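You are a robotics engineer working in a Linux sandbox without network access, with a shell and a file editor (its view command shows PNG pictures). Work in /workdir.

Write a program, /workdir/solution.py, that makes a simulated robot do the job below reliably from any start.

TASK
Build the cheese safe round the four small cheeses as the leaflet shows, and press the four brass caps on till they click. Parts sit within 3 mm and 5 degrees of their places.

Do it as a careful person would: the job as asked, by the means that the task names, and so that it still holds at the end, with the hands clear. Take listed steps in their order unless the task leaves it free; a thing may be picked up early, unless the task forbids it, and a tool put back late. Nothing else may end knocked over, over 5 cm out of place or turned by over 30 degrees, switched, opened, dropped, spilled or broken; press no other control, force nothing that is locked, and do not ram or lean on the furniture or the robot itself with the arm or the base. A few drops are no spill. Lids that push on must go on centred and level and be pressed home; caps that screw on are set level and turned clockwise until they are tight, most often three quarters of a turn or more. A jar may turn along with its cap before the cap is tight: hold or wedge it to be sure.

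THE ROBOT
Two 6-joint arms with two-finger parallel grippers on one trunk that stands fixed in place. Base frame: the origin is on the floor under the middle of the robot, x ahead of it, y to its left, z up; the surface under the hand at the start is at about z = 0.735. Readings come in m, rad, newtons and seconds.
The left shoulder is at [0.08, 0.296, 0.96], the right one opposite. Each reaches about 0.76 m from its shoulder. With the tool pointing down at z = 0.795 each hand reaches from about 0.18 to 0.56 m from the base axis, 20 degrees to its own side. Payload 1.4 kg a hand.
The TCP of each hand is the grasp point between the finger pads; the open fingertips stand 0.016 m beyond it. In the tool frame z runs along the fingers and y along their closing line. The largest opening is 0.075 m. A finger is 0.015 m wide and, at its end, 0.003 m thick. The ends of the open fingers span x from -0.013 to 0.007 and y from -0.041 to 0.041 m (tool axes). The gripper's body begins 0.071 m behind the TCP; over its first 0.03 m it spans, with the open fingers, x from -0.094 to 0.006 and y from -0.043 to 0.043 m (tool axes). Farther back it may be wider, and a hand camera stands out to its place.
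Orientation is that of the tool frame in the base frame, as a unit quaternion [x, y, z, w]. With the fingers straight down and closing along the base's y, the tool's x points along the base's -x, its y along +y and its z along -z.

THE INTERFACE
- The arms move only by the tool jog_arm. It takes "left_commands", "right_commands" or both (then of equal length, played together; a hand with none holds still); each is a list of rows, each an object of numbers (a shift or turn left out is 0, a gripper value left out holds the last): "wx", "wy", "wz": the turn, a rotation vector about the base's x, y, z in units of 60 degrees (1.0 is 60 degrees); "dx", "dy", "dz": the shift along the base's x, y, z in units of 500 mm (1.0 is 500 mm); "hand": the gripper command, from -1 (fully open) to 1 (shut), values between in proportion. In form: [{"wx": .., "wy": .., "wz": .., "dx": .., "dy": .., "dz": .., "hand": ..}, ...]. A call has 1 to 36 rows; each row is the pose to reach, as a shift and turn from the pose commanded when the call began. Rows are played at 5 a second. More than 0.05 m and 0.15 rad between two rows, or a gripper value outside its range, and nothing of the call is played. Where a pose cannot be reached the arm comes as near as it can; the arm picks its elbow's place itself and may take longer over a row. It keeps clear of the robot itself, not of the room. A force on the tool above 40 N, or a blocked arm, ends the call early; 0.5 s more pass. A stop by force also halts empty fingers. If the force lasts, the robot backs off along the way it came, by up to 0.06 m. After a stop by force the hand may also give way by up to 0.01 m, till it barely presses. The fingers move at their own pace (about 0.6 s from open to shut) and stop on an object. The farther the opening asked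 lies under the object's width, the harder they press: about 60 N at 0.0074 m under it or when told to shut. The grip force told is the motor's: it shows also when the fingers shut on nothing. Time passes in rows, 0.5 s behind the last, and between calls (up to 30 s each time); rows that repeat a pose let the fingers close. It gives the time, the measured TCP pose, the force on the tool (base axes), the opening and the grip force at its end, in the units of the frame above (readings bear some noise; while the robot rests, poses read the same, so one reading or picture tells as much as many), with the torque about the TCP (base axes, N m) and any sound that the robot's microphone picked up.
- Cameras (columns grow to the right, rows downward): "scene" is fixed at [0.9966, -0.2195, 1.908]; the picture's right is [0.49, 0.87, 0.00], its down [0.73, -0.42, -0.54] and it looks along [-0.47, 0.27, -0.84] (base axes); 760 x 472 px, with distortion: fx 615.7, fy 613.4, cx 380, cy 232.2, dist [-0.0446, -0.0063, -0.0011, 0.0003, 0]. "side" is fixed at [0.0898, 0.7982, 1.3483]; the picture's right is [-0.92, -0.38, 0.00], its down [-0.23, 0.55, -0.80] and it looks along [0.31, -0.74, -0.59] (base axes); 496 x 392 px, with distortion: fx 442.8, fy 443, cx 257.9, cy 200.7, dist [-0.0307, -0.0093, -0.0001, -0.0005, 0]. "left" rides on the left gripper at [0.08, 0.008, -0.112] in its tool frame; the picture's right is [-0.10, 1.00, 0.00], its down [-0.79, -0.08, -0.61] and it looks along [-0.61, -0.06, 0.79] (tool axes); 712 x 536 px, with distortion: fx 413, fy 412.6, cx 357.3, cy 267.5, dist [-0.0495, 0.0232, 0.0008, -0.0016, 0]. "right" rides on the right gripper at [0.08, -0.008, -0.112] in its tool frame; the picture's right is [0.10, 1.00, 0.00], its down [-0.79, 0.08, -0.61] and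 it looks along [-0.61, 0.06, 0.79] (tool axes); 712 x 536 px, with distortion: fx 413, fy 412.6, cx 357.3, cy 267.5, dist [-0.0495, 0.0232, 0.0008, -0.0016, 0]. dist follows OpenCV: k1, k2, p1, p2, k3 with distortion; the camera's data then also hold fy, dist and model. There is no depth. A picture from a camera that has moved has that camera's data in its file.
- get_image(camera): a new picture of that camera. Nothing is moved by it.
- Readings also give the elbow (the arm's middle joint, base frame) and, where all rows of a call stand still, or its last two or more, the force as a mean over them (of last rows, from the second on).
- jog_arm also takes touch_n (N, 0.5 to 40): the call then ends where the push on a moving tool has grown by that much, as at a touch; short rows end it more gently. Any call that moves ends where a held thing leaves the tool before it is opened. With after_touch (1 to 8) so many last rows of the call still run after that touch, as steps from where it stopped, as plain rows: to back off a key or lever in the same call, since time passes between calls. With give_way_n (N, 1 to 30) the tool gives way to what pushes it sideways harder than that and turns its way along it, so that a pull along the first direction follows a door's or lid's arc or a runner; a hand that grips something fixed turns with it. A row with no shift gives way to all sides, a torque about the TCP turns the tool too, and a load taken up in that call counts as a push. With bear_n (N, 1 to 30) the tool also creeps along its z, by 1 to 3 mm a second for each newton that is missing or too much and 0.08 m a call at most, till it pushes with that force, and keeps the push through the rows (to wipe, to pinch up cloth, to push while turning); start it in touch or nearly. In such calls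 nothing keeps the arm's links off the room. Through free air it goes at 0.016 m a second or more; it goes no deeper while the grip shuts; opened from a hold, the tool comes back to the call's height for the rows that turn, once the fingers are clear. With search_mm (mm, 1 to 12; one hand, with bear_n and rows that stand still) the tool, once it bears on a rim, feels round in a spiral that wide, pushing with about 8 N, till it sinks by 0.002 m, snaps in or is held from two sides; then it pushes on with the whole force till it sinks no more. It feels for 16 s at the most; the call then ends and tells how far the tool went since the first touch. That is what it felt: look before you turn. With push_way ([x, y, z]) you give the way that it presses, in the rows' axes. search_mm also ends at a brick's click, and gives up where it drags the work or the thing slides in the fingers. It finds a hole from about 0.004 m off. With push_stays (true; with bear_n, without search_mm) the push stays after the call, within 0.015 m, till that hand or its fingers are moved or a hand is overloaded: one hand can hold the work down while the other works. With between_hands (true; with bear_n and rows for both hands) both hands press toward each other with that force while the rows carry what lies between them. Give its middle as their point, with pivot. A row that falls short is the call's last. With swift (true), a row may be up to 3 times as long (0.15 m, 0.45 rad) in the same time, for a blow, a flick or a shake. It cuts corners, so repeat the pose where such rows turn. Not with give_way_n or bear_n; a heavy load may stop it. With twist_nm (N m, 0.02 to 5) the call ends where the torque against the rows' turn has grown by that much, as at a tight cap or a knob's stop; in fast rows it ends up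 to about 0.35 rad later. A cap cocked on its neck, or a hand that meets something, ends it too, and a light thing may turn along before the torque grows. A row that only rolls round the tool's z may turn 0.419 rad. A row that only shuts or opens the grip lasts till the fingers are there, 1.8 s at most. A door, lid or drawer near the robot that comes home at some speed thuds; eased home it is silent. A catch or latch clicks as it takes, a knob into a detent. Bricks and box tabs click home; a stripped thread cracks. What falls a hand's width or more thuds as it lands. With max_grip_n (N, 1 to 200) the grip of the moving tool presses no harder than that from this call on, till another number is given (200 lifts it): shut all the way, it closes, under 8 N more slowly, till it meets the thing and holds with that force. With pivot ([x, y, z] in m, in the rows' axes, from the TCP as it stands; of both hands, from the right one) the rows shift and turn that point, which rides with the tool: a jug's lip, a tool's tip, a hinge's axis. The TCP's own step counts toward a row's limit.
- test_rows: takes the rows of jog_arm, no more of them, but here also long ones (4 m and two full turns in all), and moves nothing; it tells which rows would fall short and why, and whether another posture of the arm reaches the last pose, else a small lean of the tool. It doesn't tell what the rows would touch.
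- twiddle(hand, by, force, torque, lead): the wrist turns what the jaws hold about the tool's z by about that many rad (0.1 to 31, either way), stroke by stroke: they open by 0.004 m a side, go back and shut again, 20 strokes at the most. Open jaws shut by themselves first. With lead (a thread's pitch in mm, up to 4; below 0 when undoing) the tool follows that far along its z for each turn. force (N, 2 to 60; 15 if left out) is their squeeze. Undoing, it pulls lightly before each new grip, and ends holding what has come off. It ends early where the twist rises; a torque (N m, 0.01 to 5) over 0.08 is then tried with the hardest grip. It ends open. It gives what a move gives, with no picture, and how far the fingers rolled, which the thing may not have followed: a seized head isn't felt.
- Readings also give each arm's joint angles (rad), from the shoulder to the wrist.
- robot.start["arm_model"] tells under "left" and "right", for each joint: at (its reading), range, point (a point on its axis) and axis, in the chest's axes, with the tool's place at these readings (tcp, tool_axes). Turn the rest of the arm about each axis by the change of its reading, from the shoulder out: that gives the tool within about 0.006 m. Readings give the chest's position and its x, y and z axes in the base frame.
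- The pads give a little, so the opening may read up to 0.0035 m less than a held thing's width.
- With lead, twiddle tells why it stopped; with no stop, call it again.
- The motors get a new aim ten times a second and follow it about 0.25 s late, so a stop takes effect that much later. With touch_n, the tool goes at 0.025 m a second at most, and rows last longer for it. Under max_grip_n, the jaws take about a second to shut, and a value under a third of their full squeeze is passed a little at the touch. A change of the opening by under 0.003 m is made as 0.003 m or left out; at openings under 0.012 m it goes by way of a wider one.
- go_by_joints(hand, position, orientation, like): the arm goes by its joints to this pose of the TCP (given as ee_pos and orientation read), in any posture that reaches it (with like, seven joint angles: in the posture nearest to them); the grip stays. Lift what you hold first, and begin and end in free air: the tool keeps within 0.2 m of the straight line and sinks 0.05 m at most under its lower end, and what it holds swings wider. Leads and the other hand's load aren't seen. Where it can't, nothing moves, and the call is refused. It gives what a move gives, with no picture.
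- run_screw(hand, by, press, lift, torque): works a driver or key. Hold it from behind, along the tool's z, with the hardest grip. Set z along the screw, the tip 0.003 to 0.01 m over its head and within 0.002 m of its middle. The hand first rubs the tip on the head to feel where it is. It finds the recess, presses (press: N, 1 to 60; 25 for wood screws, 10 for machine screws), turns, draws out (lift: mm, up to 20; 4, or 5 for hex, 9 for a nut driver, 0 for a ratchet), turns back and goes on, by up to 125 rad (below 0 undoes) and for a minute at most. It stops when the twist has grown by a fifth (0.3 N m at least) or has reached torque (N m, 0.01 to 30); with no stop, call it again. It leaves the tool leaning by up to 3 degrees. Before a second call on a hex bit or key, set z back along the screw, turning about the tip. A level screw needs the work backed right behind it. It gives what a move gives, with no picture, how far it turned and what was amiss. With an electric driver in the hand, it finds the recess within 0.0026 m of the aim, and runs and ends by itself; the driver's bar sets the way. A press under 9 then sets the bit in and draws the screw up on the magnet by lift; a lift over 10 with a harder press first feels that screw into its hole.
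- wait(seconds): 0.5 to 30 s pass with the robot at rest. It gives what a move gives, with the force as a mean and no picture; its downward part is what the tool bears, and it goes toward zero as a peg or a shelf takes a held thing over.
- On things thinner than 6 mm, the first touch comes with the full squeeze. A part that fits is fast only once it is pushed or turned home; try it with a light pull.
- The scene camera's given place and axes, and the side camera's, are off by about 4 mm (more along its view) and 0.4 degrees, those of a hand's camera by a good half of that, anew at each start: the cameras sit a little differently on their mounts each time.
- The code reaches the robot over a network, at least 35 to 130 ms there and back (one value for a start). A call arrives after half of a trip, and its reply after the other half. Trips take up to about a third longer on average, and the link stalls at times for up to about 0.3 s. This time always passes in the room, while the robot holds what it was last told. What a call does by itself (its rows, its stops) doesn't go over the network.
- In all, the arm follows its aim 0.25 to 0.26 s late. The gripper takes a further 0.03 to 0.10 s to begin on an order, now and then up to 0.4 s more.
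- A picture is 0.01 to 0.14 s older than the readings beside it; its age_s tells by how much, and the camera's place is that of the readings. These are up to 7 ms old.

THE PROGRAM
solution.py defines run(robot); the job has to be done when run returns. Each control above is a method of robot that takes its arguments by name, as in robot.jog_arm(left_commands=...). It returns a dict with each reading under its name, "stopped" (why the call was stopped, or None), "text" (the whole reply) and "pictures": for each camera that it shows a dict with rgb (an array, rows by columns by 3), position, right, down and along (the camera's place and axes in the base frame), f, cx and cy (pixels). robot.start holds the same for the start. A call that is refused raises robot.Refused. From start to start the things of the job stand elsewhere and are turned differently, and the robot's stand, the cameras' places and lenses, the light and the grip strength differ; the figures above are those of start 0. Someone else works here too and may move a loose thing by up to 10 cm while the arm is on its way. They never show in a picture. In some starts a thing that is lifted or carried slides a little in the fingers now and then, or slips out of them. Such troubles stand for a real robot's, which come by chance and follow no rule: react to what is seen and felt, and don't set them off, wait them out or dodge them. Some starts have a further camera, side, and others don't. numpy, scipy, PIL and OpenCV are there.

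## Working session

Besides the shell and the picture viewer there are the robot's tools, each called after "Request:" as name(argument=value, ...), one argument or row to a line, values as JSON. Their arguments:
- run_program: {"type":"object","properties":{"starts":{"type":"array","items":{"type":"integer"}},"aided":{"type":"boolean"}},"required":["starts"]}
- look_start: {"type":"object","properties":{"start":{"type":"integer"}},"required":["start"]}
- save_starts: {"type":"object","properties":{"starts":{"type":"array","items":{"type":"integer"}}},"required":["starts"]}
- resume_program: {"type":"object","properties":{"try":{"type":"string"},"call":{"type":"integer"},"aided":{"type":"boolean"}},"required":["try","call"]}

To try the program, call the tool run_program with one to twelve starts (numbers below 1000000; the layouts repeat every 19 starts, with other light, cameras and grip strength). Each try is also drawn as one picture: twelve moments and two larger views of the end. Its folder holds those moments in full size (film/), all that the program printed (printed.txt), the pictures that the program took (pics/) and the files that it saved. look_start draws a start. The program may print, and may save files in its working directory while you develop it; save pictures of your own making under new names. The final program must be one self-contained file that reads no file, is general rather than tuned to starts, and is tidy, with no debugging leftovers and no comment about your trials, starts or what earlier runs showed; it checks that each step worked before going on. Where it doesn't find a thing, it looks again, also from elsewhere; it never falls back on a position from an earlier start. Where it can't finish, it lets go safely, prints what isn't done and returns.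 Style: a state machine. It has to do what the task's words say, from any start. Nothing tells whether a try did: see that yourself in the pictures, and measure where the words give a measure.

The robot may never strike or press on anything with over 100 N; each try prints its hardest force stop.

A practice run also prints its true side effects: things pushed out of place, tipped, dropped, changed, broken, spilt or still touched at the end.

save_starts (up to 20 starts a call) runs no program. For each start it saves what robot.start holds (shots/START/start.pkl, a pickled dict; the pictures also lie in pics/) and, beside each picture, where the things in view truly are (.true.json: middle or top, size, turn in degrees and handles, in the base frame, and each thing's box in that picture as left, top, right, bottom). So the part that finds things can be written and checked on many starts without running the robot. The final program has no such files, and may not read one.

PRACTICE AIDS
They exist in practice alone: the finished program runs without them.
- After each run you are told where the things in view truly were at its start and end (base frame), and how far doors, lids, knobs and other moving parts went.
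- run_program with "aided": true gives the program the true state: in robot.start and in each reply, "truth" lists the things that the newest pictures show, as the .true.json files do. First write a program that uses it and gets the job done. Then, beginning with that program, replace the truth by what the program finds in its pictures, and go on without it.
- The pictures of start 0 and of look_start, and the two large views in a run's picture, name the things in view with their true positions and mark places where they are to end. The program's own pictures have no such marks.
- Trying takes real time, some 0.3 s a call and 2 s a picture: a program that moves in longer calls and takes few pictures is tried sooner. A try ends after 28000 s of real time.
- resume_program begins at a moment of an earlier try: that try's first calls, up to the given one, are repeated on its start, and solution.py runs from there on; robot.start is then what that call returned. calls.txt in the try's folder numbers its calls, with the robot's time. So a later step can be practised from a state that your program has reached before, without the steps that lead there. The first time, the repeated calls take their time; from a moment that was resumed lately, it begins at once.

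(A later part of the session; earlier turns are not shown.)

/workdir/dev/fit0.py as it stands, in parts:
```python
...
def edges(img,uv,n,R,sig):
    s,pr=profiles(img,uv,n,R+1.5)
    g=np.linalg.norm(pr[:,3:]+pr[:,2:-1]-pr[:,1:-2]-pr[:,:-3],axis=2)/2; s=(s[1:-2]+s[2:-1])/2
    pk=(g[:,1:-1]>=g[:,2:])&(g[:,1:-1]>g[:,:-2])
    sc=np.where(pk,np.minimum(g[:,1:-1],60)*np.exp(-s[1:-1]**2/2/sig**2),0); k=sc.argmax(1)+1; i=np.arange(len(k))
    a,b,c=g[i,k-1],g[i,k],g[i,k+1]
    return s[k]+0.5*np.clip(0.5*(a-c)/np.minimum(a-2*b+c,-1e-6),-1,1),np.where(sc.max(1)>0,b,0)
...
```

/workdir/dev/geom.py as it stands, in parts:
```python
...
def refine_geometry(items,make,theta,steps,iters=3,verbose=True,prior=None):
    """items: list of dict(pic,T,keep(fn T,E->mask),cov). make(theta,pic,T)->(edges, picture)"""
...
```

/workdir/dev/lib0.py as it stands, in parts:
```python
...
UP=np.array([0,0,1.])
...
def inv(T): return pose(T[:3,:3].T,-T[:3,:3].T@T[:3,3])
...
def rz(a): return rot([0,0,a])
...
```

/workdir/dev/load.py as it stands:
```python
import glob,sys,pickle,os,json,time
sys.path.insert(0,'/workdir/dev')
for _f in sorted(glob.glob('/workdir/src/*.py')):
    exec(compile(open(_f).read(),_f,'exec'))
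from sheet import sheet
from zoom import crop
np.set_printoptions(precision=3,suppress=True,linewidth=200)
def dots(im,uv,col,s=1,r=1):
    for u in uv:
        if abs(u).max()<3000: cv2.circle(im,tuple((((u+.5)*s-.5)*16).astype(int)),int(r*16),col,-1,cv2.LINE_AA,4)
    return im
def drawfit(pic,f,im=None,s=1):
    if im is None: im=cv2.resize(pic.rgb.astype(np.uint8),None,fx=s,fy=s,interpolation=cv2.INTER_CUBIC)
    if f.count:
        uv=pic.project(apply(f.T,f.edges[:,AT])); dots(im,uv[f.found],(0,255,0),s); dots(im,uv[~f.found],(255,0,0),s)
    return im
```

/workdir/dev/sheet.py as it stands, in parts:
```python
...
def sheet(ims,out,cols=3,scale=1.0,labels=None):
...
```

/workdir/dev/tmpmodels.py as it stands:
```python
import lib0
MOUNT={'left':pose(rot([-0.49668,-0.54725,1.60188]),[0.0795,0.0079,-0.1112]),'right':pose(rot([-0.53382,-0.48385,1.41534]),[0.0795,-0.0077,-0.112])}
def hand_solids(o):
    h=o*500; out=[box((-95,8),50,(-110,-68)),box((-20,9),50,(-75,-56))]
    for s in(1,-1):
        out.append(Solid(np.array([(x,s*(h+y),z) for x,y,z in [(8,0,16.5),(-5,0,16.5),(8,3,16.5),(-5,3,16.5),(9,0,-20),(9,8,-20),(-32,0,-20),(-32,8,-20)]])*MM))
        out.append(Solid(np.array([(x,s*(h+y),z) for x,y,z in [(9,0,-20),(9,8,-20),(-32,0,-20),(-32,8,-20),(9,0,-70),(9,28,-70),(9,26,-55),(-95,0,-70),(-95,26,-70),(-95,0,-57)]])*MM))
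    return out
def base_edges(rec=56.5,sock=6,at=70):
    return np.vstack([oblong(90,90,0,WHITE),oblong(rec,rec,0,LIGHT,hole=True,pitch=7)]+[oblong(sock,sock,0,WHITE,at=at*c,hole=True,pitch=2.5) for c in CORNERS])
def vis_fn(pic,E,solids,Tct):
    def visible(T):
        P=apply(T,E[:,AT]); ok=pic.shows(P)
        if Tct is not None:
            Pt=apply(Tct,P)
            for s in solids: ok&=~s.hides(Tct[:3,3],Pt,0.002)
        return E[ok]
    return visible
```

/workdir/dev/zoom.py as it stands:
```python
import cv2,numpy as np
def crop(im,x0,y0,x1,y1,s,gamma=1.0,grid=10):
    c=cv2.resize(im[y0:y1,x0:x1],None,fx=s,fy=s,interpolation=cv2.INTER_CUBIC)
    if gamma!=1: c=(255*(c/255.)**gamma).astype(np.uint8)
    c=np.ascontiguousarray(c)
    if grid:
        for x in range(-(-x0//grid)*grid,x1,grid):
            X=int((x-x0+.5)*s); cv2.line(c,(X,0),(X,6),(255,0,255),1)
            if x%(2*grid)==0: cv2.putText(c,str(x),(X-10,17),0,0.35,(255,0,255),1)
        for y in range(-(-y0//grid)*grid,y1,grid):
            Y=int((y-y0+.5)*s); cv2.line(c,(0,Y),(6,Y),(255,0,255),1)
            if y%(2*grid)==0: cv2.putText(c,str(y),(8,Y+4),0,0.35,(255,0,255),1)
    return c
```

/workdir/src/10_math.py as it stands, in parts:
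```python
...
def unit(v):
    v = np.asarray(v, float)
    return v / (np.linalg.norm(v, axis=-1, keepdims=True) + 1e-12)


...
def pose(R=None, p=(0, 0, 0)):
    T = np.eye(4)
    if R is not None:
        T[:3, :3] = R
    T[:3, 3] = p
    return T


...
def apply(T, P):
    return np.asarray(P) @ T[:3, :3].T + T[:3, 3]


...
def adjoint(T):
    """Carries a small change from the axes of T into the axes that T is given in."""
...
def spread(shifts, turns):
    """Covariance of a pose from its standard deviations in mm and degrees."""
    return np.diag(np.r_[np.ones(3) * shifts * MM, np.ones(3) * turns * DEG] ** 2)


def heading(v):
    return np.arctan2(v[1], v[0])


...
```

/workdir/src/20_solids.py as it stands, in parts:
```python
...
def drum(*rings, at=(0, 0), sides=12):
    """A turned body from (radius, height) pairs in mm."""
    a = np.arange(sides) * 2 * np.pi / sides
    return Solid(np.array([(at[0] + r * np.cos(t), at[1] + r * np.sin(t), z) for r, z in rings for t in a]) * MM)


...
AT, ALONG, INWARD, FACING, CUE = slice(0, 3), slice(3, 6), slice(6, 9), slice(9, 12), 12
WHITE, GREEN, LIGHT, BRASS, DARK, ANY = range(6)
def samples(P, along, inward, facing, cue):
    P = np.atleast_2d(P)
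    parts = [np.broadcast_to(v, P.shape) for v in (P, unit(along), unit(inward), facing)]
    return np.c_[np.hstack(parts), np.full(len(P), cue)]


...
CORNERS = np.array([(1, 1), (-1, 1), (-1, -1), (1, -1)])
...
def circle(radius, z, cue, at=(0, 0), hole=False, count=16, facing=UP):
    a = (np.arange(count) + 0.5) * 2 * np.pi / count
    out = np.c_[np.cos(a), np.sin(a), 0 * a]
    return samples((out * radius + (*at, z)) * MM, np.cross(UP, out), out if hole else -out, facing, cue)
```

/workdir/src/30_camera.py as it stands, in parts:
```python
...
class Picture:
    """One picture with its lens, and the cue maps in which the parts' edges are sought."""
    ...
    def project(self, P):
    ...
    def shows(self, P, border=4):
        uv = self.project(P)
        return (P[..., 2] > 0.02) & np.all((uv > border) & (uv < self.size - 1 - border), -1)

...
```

View /workdir/v/a.png

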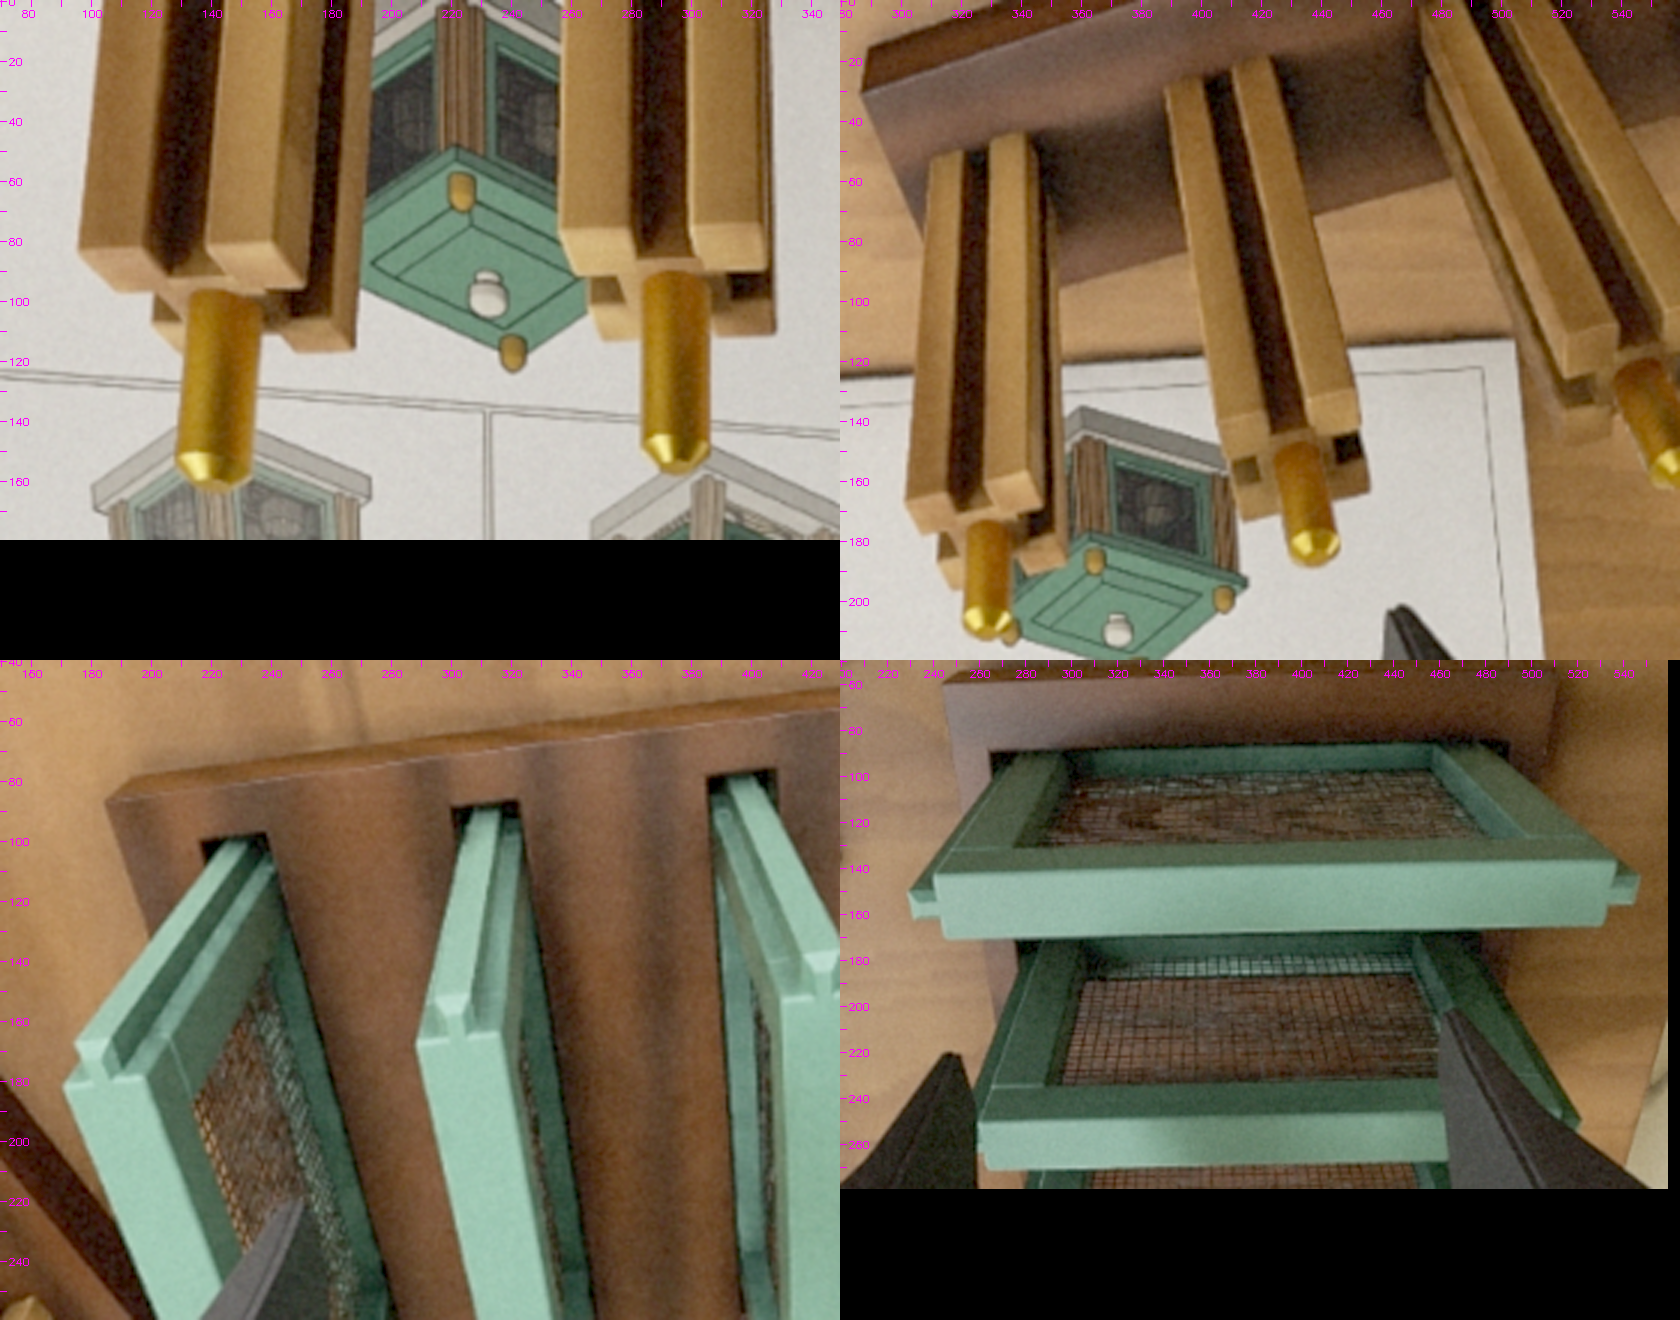

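View /workdir/v/b.png

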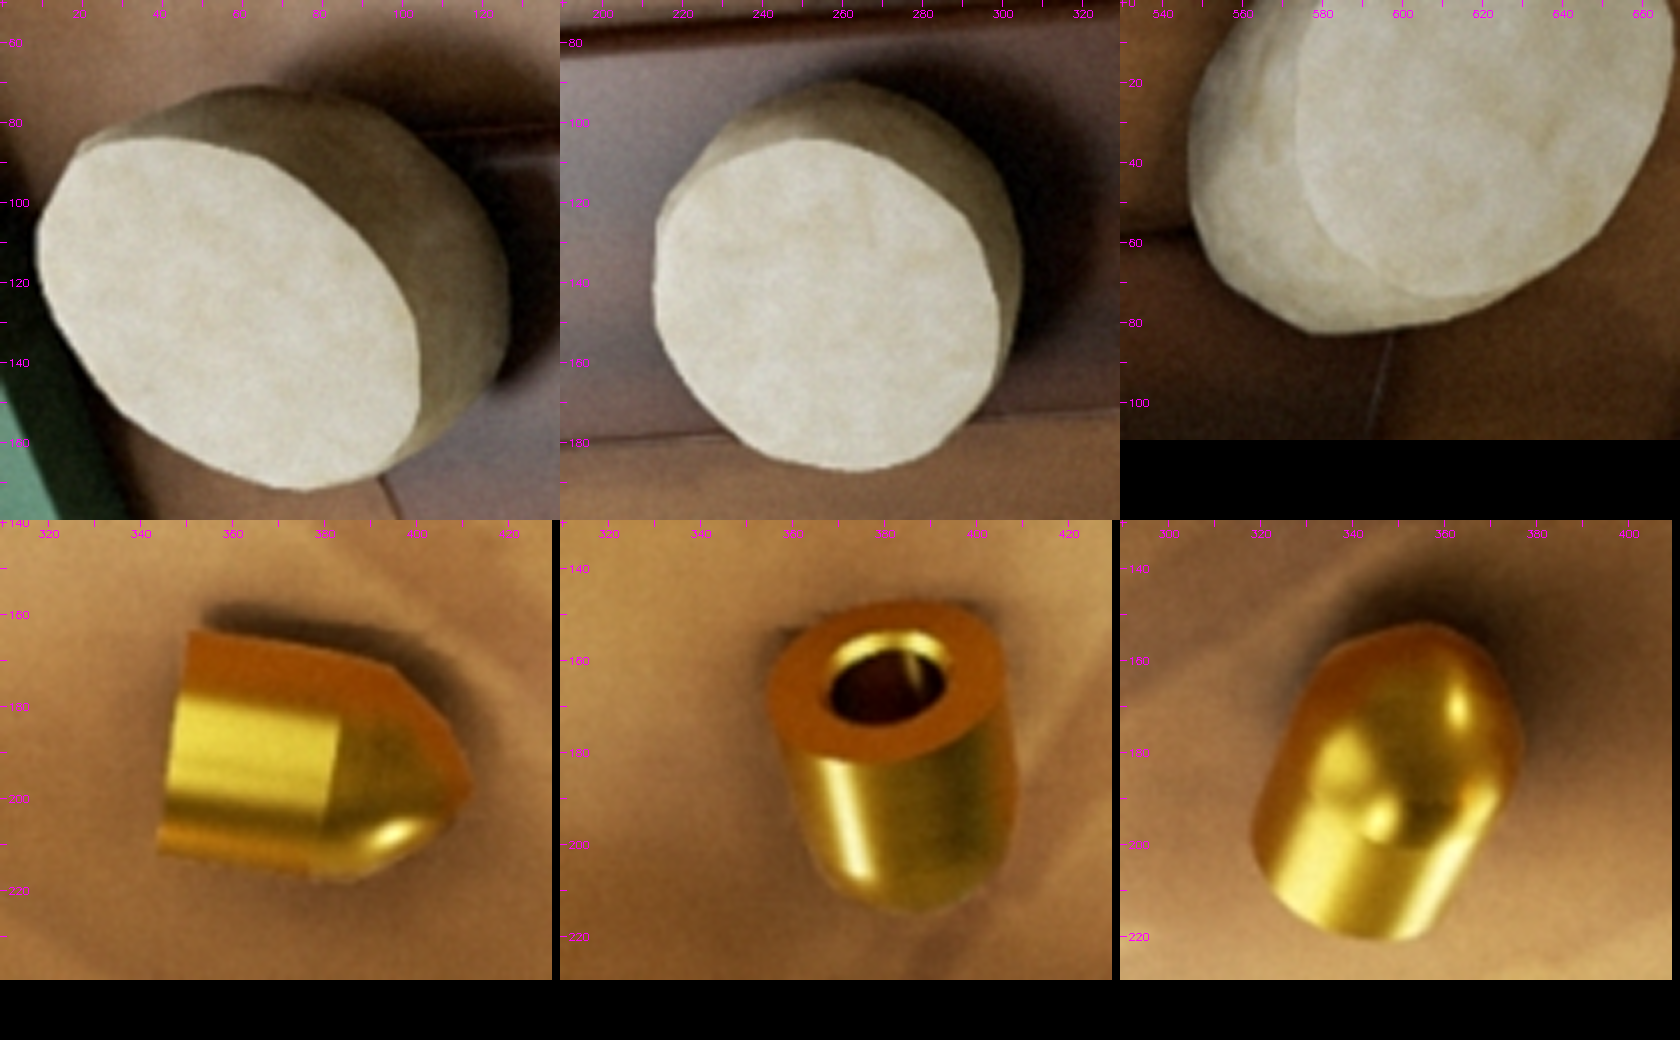

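```bash
cd /workdir; cat >> src/20_solids.py <<'E'


def rim(solid, eye, cue, pitch=4.0):
    """Samples along the outline that a convex body shows to an eye."""
    view = unit(solid.middle - eye)
    across = unit(np.cross(view, np.eye(3)[np.abs(view).argmin()]))
    rays = solid.corners - eye
    flat = rays @ np.c_[across, np.cross(view, across)] / np.maximum(rays @ view, 1e-3)[:, None]
    K = solid.corners[cv2.convexHull((flat * 1000).astype(np.float32), returnPoints=False).ravel()]
    sides = np.roll(K, -1, 0) - K
    ends = np.r_[0, np.cumsum(np.linalg.norm(sides, axis=1))]
    s = np.linspace(0, ends[-1], max(24, int(ends[-1] / (pitch * MM))), endpoint=False) + 0.7 * MM
    k = np.minimum(np.searchsorted(ends, s, side="right") - 1, len(K) - 1)
    P = K[k] + unit(sides[k]) * (s - ends[k])[:, None]
    return samples(P, sides[k], solid.middle - P, (0, 0, 0), cue)


class Shape:
    """A part's look: solids that take up room and hide things, fixed edges, and bodies seen by their outline."""

    def __init__(self, solids, edges=(), rims=()):
        self.solids, self.rims = solids, rims
        self.edges = np.vstack([np.zeros((0, 13)), *edges])
        corners = np.vstack([s.corners for s in solids])
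        self.low, self.high = corners.min(0), corners.max(0)
        self.middle, self.radius = (self.low + self.high) / 2, np.linalg.norm(self.high - self.low) / 2

    def hides(self, eye, P, margin):
        return np.any([s.hides(eye, P, margin) for s in self.solids], 0)

    def seen_from(self, eye):
        """The edges that an eye, given in the part's axes, could see if nothing else were there."""
        facing = self.edges[:, FACING]
        front = ((unit(eye - self.edges[:, AT]) * facing).sum(1) > 0.12) | ~facing.any(1)
        found = [self.edges[front]]
        for solid, cue in self.rims:
            E = rim(solid, eye, cue)
            behind = eye + (E[:, AT] - 0.5 * MM * E[:, INWARD] - eye) * 3
            twins = [s.hides(eye, behind, 0) for s, c in self.rims if c == cue and s is not solid]
            found.append(E[~np.any(twins, 0)] if twins else E)
        E = np.vstack(found)
        return E[~self.hides(eye, E[:, AT], -0.3 * MM)]
E
cat > dev/partfit.py <<'E'
exec(open('/workdir/dev/load.py').read()); exec(open('/workdir/dev/tmpmodels.py').read()); exec(open('/workdir/dev/geom.py').read())
L=pickle.load(open('runs/004_start0/log.pkl','rb'))
TR=json.load(open('shots/0/pics/000_scene.true.json'))['things']
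def truth(name,k=0):
    t=[t for t in TR if name in t['name']][k]; return pose(rz(np.radians(t['yaw'])),[*t['centre'][:2],t['foot_top_z'][0]])
def turned(E,k):
    R=rz(k*np.pi/2); return np.c_[np.hstack([E[:,s]@R.T for s in (AT,ALONG,INWARD,FACING)]),E[:,CUE]]
def fixed(a,b,inward,facing,cue,n):
    a,b=np.array(a,float),np.array(b,float); t=np.linspace(.1,.9,n)[:,None]; return samples((a+(b-a)*t)*MM,b-a,inward,facing,cue)
def rect(h,z,cue,n=20,hole=False):
    return np.vstack([turned(fixed((h,-h,z),(h,h,z),(1 if hole else -1,0,0),UP,cue,n),k) for k in range(4)])
HS=hand_solids(.075)
def get(views,T0,make,th,solids,cov=spread(15,3),seed=0):
    items=[]; rng=np.random.default_rng(seed)
    for v in views:
        k,i=v[:2]; side=dict(L='left',R='right')[k]; pic=Picture(side,L[k][i]['pic']); Tw=v[2] if len(v)>2 else T0
        def keep(T,E,pic=pic,side=side):
            P=apply(T,E[:,AT]); eye=inv(T)[:3,3]; ok=pic.shows(P)&(((unit(eye-E[:,AT])*E[:,FACING]).sum(1)>.12)|~E[:,FACING].any(1))
            Pt=apply(MOUNT[side],P)
            for s in HS: ok&=~s.hides(MOUNT[side][:3,3],Pt,0.002)
            for s in solids: ok&=~s.hides(eye,E[:,AT],-.0004)
            return ok
        T=inv(pic.given)@Tw
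        def vis(T,pic=pic,keep=keep):
            E=make(th,pic,T)[0]; return E[keep(T,E)]
        A=adjoint(inv(T)); c=A@spread(4,2)@A.T+spread(2,1)
        f=max((Fit(pic,vis,T,c,rng) for _ in range(3)),key=lambda f:f.share*f.count)
        print(k,i,f.count,round(f.share,2),end=' | '); items.append(dict(pic=pic,T=f.T,keep=keep,f=f))
    print(); return items
def show(items,make,th,out='v/a.png',s=2,cols=3,size=560,extra=None):
    ims=[]
    for I in items:
        E=make(th,I['pic'],I['T'])[0]; E=E[I['keep'](I['T'],E)]
        if not len(E): continue
        uv=I['pic'].project(apply(I['T'],E[:,AT]))
        lo=np.maximum(uv.min(0)-12,0).astype(int); hi=(uv.max(0)+12).astype(int); s=size/(hi-lo).max()
        im=cv2.resize((255*(I['pic'].rgb[lo[1]:hi[1],lo[0]:hi[0]]/255)**.7).astype(np.uint8),None,fx=s,fy=s,interpolation=cv2.INTER_CUBIC); dots(im,uv-lo,(255,0,0),s)
        if extra: dots(im,I['pic'].project(apply(I['T'],extra(I)))-lo,(0,0,255),s)
        ims.append(im)
    sheet(ims,out,cols)
def side_lines(r,z0,z1,T,cue,n=5,at=(0,0)):
    eye=inv(T)[:3,3]/MM; d=eye[:2]-at; a=heading(d); b=np.arccos(min(1,r/np.linalg.norm(d)))
    return np.vstack([fixed((*(at+r*u),z0),(*(at+r*u),z1),(*-u,0),(0,0,0),cue,n) for u in (np.array([np.cos(a+s*b),np.sin(a+s*b)]) for s in(1,-1))])
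E
cat > dev/t.py <<'E'
exec(open('/workdir/dev/partfit.py').read())
def roof(t,pic,T):
    return np.vstack([rect(86,t['z'],GREEN)]+[circle(t['r'],t['z'],LIGHT,at=t['at']*c,hole=True) for c in CORNERS]+[rect(t['hip'],t['hz'],ANY),side_lines(t['kr'],37,43,T,WHITE)]),pic
th=dict(z=10,r=4.3,at=70,hip=48,hz=20,kr=13)
def roof0(t,pic,T): return roof(t,pic,T)[0][:80+64],pic
it=get([('R',0),('R',1),('R',2),('R',3),('L',19)],truth('roof'),roof0,th,[])
th=refine_geometry(it,roof0,th,{},prior=dict(z=.01,hip=.01,hz=.01,kr=.01))
show(it,roof,th)
def rack(t,pic,T):
    E=[]
    for k in range(-5,6):
        for s in(1,-1): E.append(fixed((-55,k*t['p']+s*t['w'],t['z']),(55,k*t['p']+s*t['w'],t['z']),(0,-s,0),UP,LIGHT,8))
    for c in CORNERS: E+= [circle(t['ro'],t['rz'],BRASS,at=t['at']*c,count=24),circle(t['ri'],t['rz'],BRASS,at=t['at']*c,hole=True,count=24)]
    return np.vstack(E+[side_lines(t['pr'],20,42,T,ANY)]),pic
th=dict(p=10.3,w=3.5,z=9,ro=24,ri=22.5,rz=13,at=28,pr=6.5)
it=get([('R',0),('R',1),('R',4),('R',5),('R',6),('R',8)],truth('rack'),rack,th,[drum((6.5,9),(6.5,49))])
show(it,rack,th,'v/b.png')
E
python dev/t.py
```

```text
R 0 77 0.9 | R 1 75 0.77 | R 2 96 0.56 | R 3 71 0.83 | L 19 73 0.53 | 
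z=10.00(0.01) r=5.09(0.03) at=70.05(0.04) hip=48.00(0.01) hz=20.00(0.01) kr=13.00(0.01) rms 0.132
R 0 297 0.62 | R 1 231 0.57 | R 4 363 0.61 | R 5 222 0.59 | R 6 301 0.47 | R 8 181 0.57 | 
```

View /workdir/v/a.png

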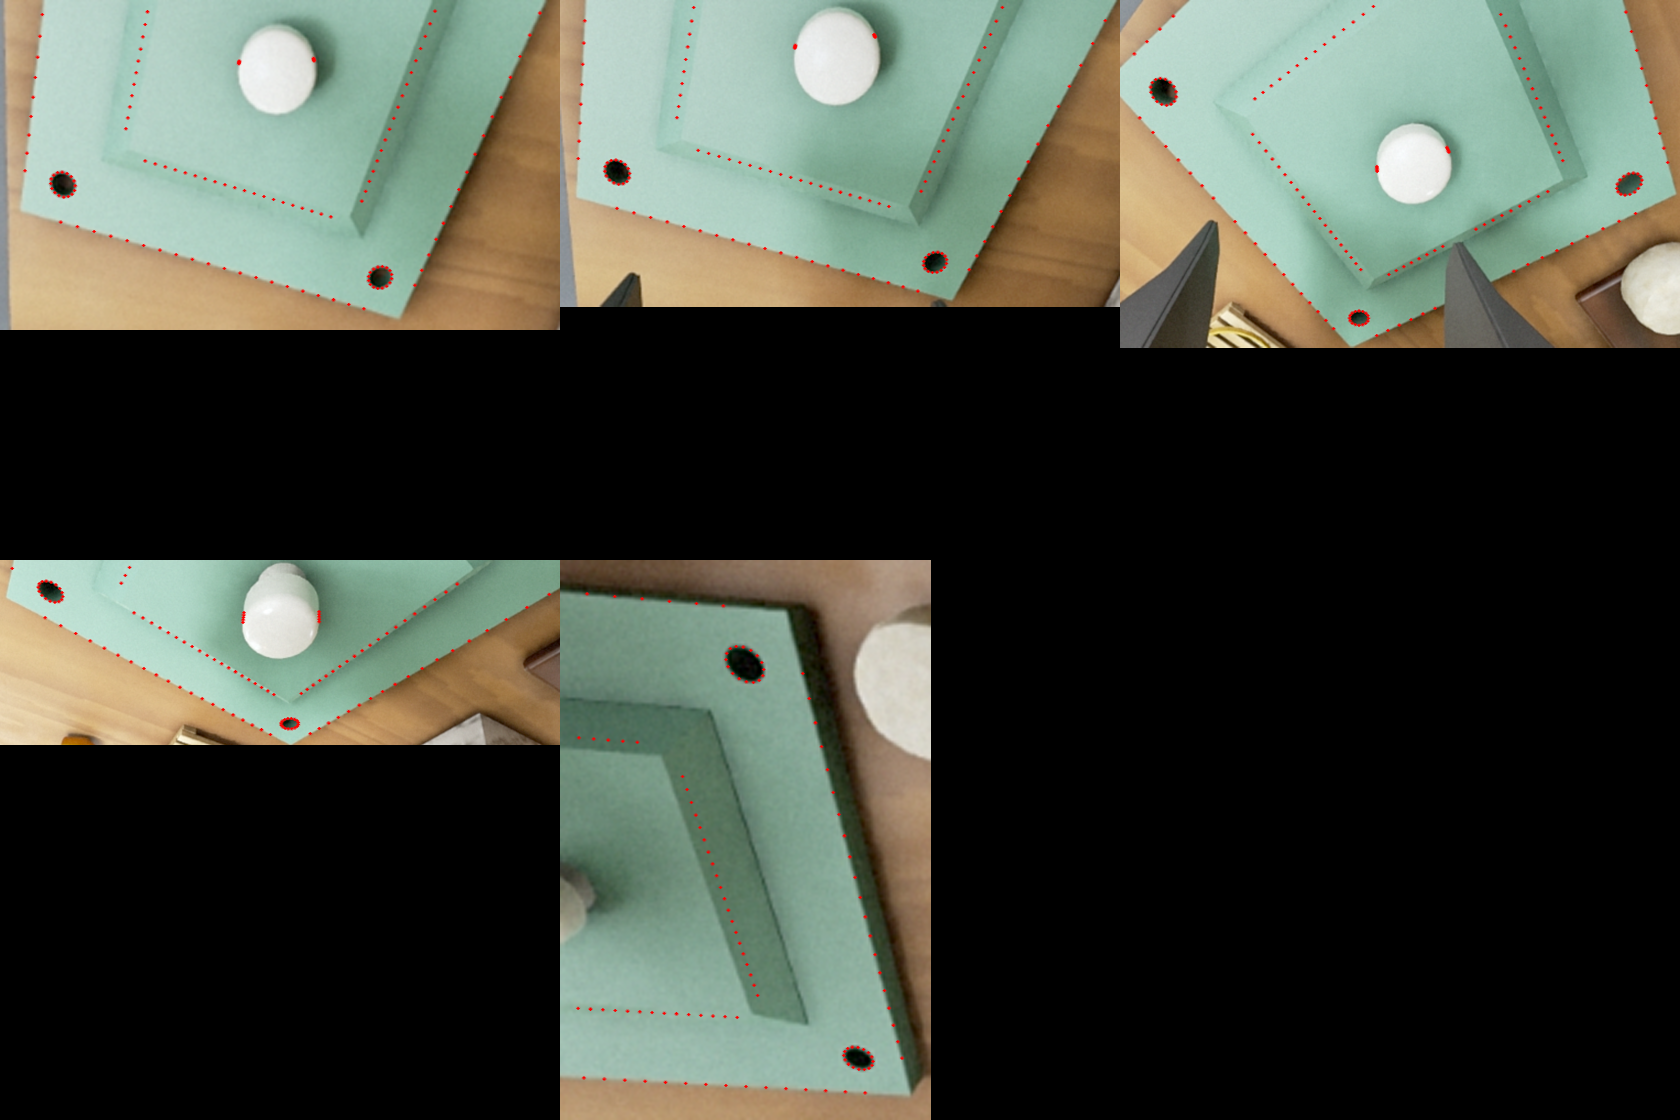

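View /workdir/v/b.png

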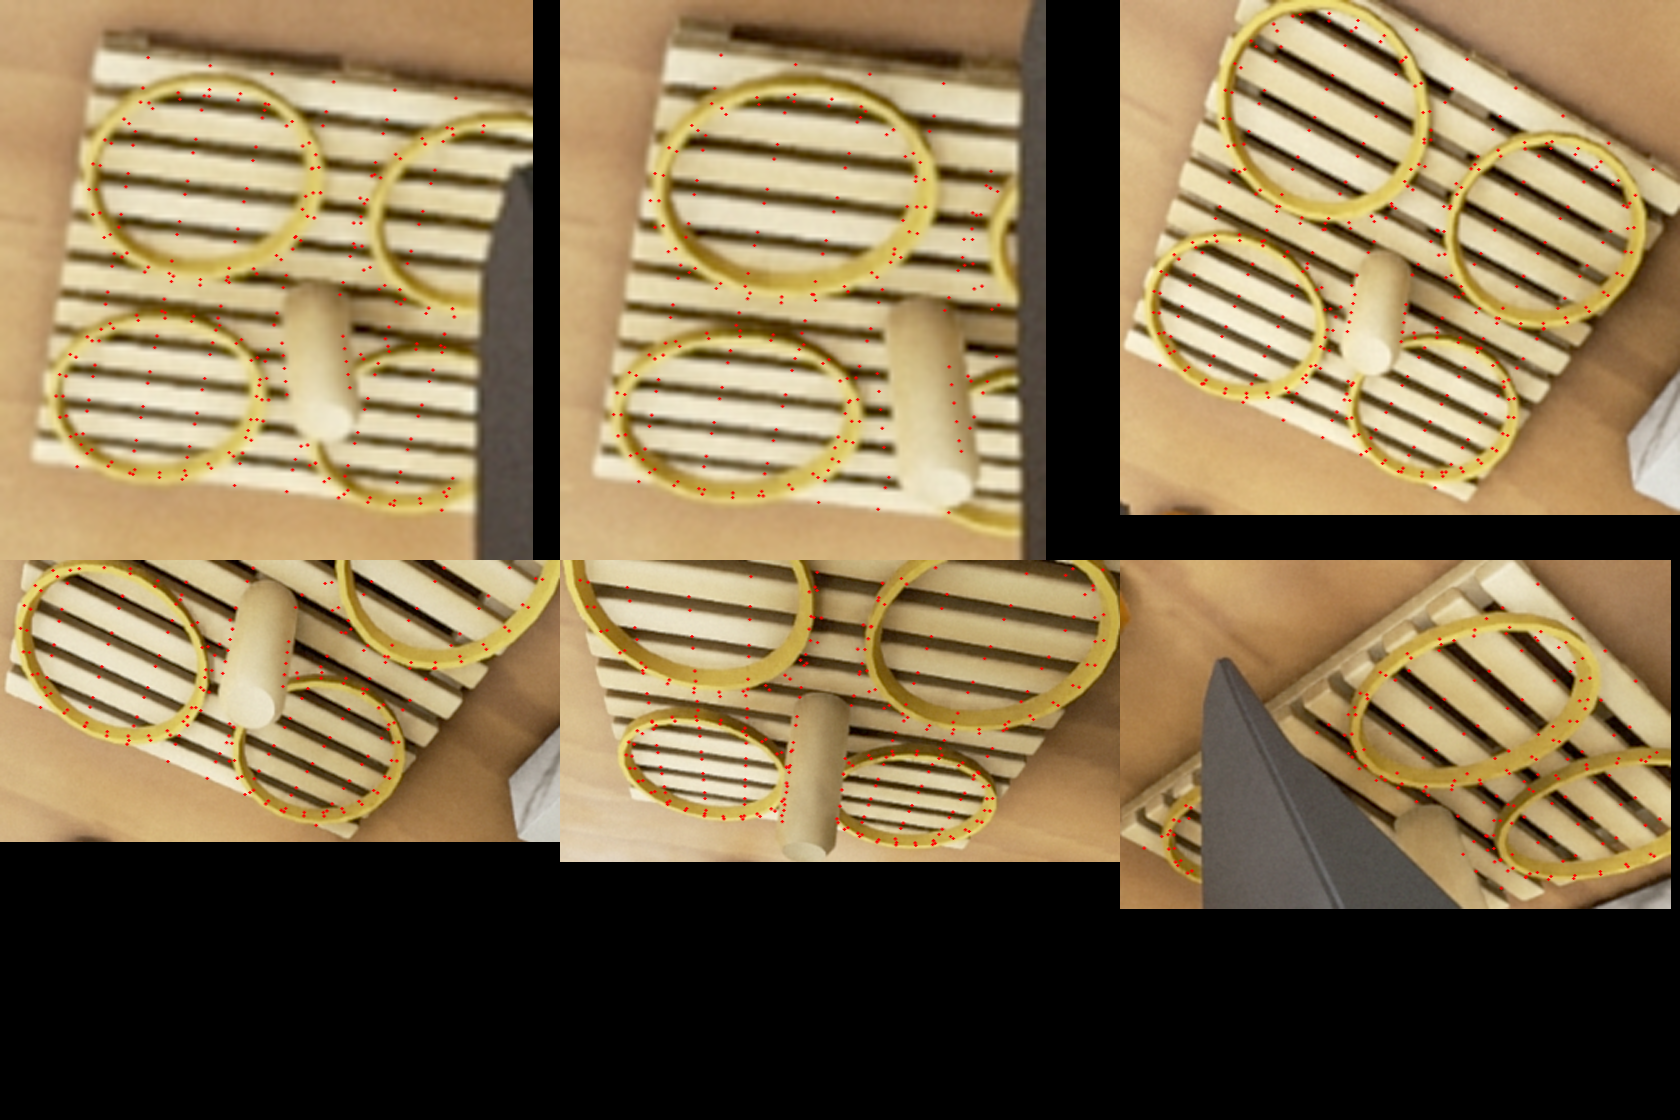

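```bash
cd /workdir; cat > dev/t.py <<'E'
exec(open('/workdir/dev/partfit.py').read())
def rack(t,pic,T):
    E=[]; p=(55.5-t['w'])/5
    for k in range(-5,6):
        for s in(1,-1):
            E.append(fixed((-55,k*p+s*t['w'],t['z']),(55,k*p+s*t['w'],t['z']),(0,-s,0),UP,LIGHT,8))
            E.append(fixed((s*55.5,k*p-2,t['z']),(s*55.5,k*p+2,t['z']),(-s,0,0),UP,WHITE,2))
    eye=inv(T)[:3,3]
    for c in CORNERS:
        o=circle(t['ro'],t['rz'],BRASS,at=t['at']*c,count=32); i=circle(t['ri'],t['rz'],BRASS,at=t['at']*c,hole=True,count=32)
        for e in(o,i):
            low=((eye-e[:,AT])*e[:,INWARD]).sum(1)<0; e[low,2]=t['z']*MM; E.append(e)
    return np.vstack(E+[side_lines(t['pr'],20,42,T,ANY)]),pic
th=dict(w=3.5,z=9,ro=24,ri=22.5,rz=13,at=30,pr=6.5)
it=get([('R',0),('R',1),('R',4),('R',5),('R',6),('R',8),('R',7)],truth('rack'),rack,th,[drum((6.5,9),(6.5,49))])
th=refine_geometry(it,rack,th,{},iters=6,prior=dict(z=.01))
def extra(I): return np.vstack([circle(r,z,0)[:,AT] for r,z in((6.5,47),(4.5,49))]+[np.array([(55.5,55.5,0),(55.5,-55.5,0),(-55.5,55.5,0),(-55.5,-55.5,0)])*MM])
show(it[1:],rack,th,'v/b.png',extra=extra)
def post(t,pic,T):
    E=[];g=t['g'];top=t['top']
    for s in(1,-1):
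        E+=[fixed((11,s*g,25),(11,s*g,top),(0,s,0),(1,0,0),LIGHT,14),fixed((11,s*g,top),(11,s*11,top),(0,0,-1),(1,0,0),ANY,2),fixed((11,s*g,top),(11,s*11,top),(-1,0,0),(0,0,1),ANY,2),
            fixed((11,s*g,top),(t['d'],s*g,top),(0,s,0),UP,LIGHT,2)]
    E+=[fixed((11,11,25),(11,11,top),(-1,-1,0),(0,0,0),ANY,14),fixed((t['d'],-g,top),(t['d'],g,top),(-1,0,0),UP,LIGHT,2)]
    E=np.vstack([turned(np.vstack(E),k) for k in range(4)])
    eye=inv(T)[:3,3]; tip=circle(t['tr'],148,BRASS); far=((eye-tip[:,AT])*tip[:,INWARD]).sum(1)>0
    tip[~far,FACING]=(0,0,-1)
    return np.vstack([E,side_lines(t['pr'],top+8,145,T,BRASS,6),tip]),pic
th=dict(g=3.3,top=128,d=5.5,pr=3.5,tr=1.8)
PS=[box((3.3*a,11*a),(3.3*b,11*b),(10,128)) for a,b in CORNERS]+[box(5.5,5.5,(0,128)),drum((3.5,128),(3.5,146))]
views=[('L',i,truth('post',k)) for i,k in((10,3),(10,2),(11,3),(11,2),(11,1),(12,3),(12,2),(12,1),(14,2))]
it=get(views,None,post,th,PS)
th=refine_geometry(it,post,th,{},iters=5)
show(it,post,th,'v/a.png',cols=5,size=520)
E
python dev/t.py
```

```text
R 0 361 0.68 | R 1 270 0.73 | R 4 461 0.65 | R 5 285 0.61 | R 6 392 0.6 | R 8 234 0.69 | R 7 385 0.59 | 
w=3.46(0.01) z=9.00(0.01) ro=24.32(0.03) ri=21.64(0.02) rz=11.42(0.05) at=30.04(0.02) pr=7.02(0.04) rms 0.352
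L 10 162 0.91 | L 10 116 0.84 | L 11 122 0.84 | L 11 118 0.62 | L 11 148 0.7 | L 12 97 0.66 | L 12 78 0.67 | L 12 91 0.71 | L 14 40 1.0 | 
g=3.20(0.02) top=128.63(0.19) d=6.00(0.06) pr=3.83(0.03) tr=2.70(0.12) rms 0.376
```

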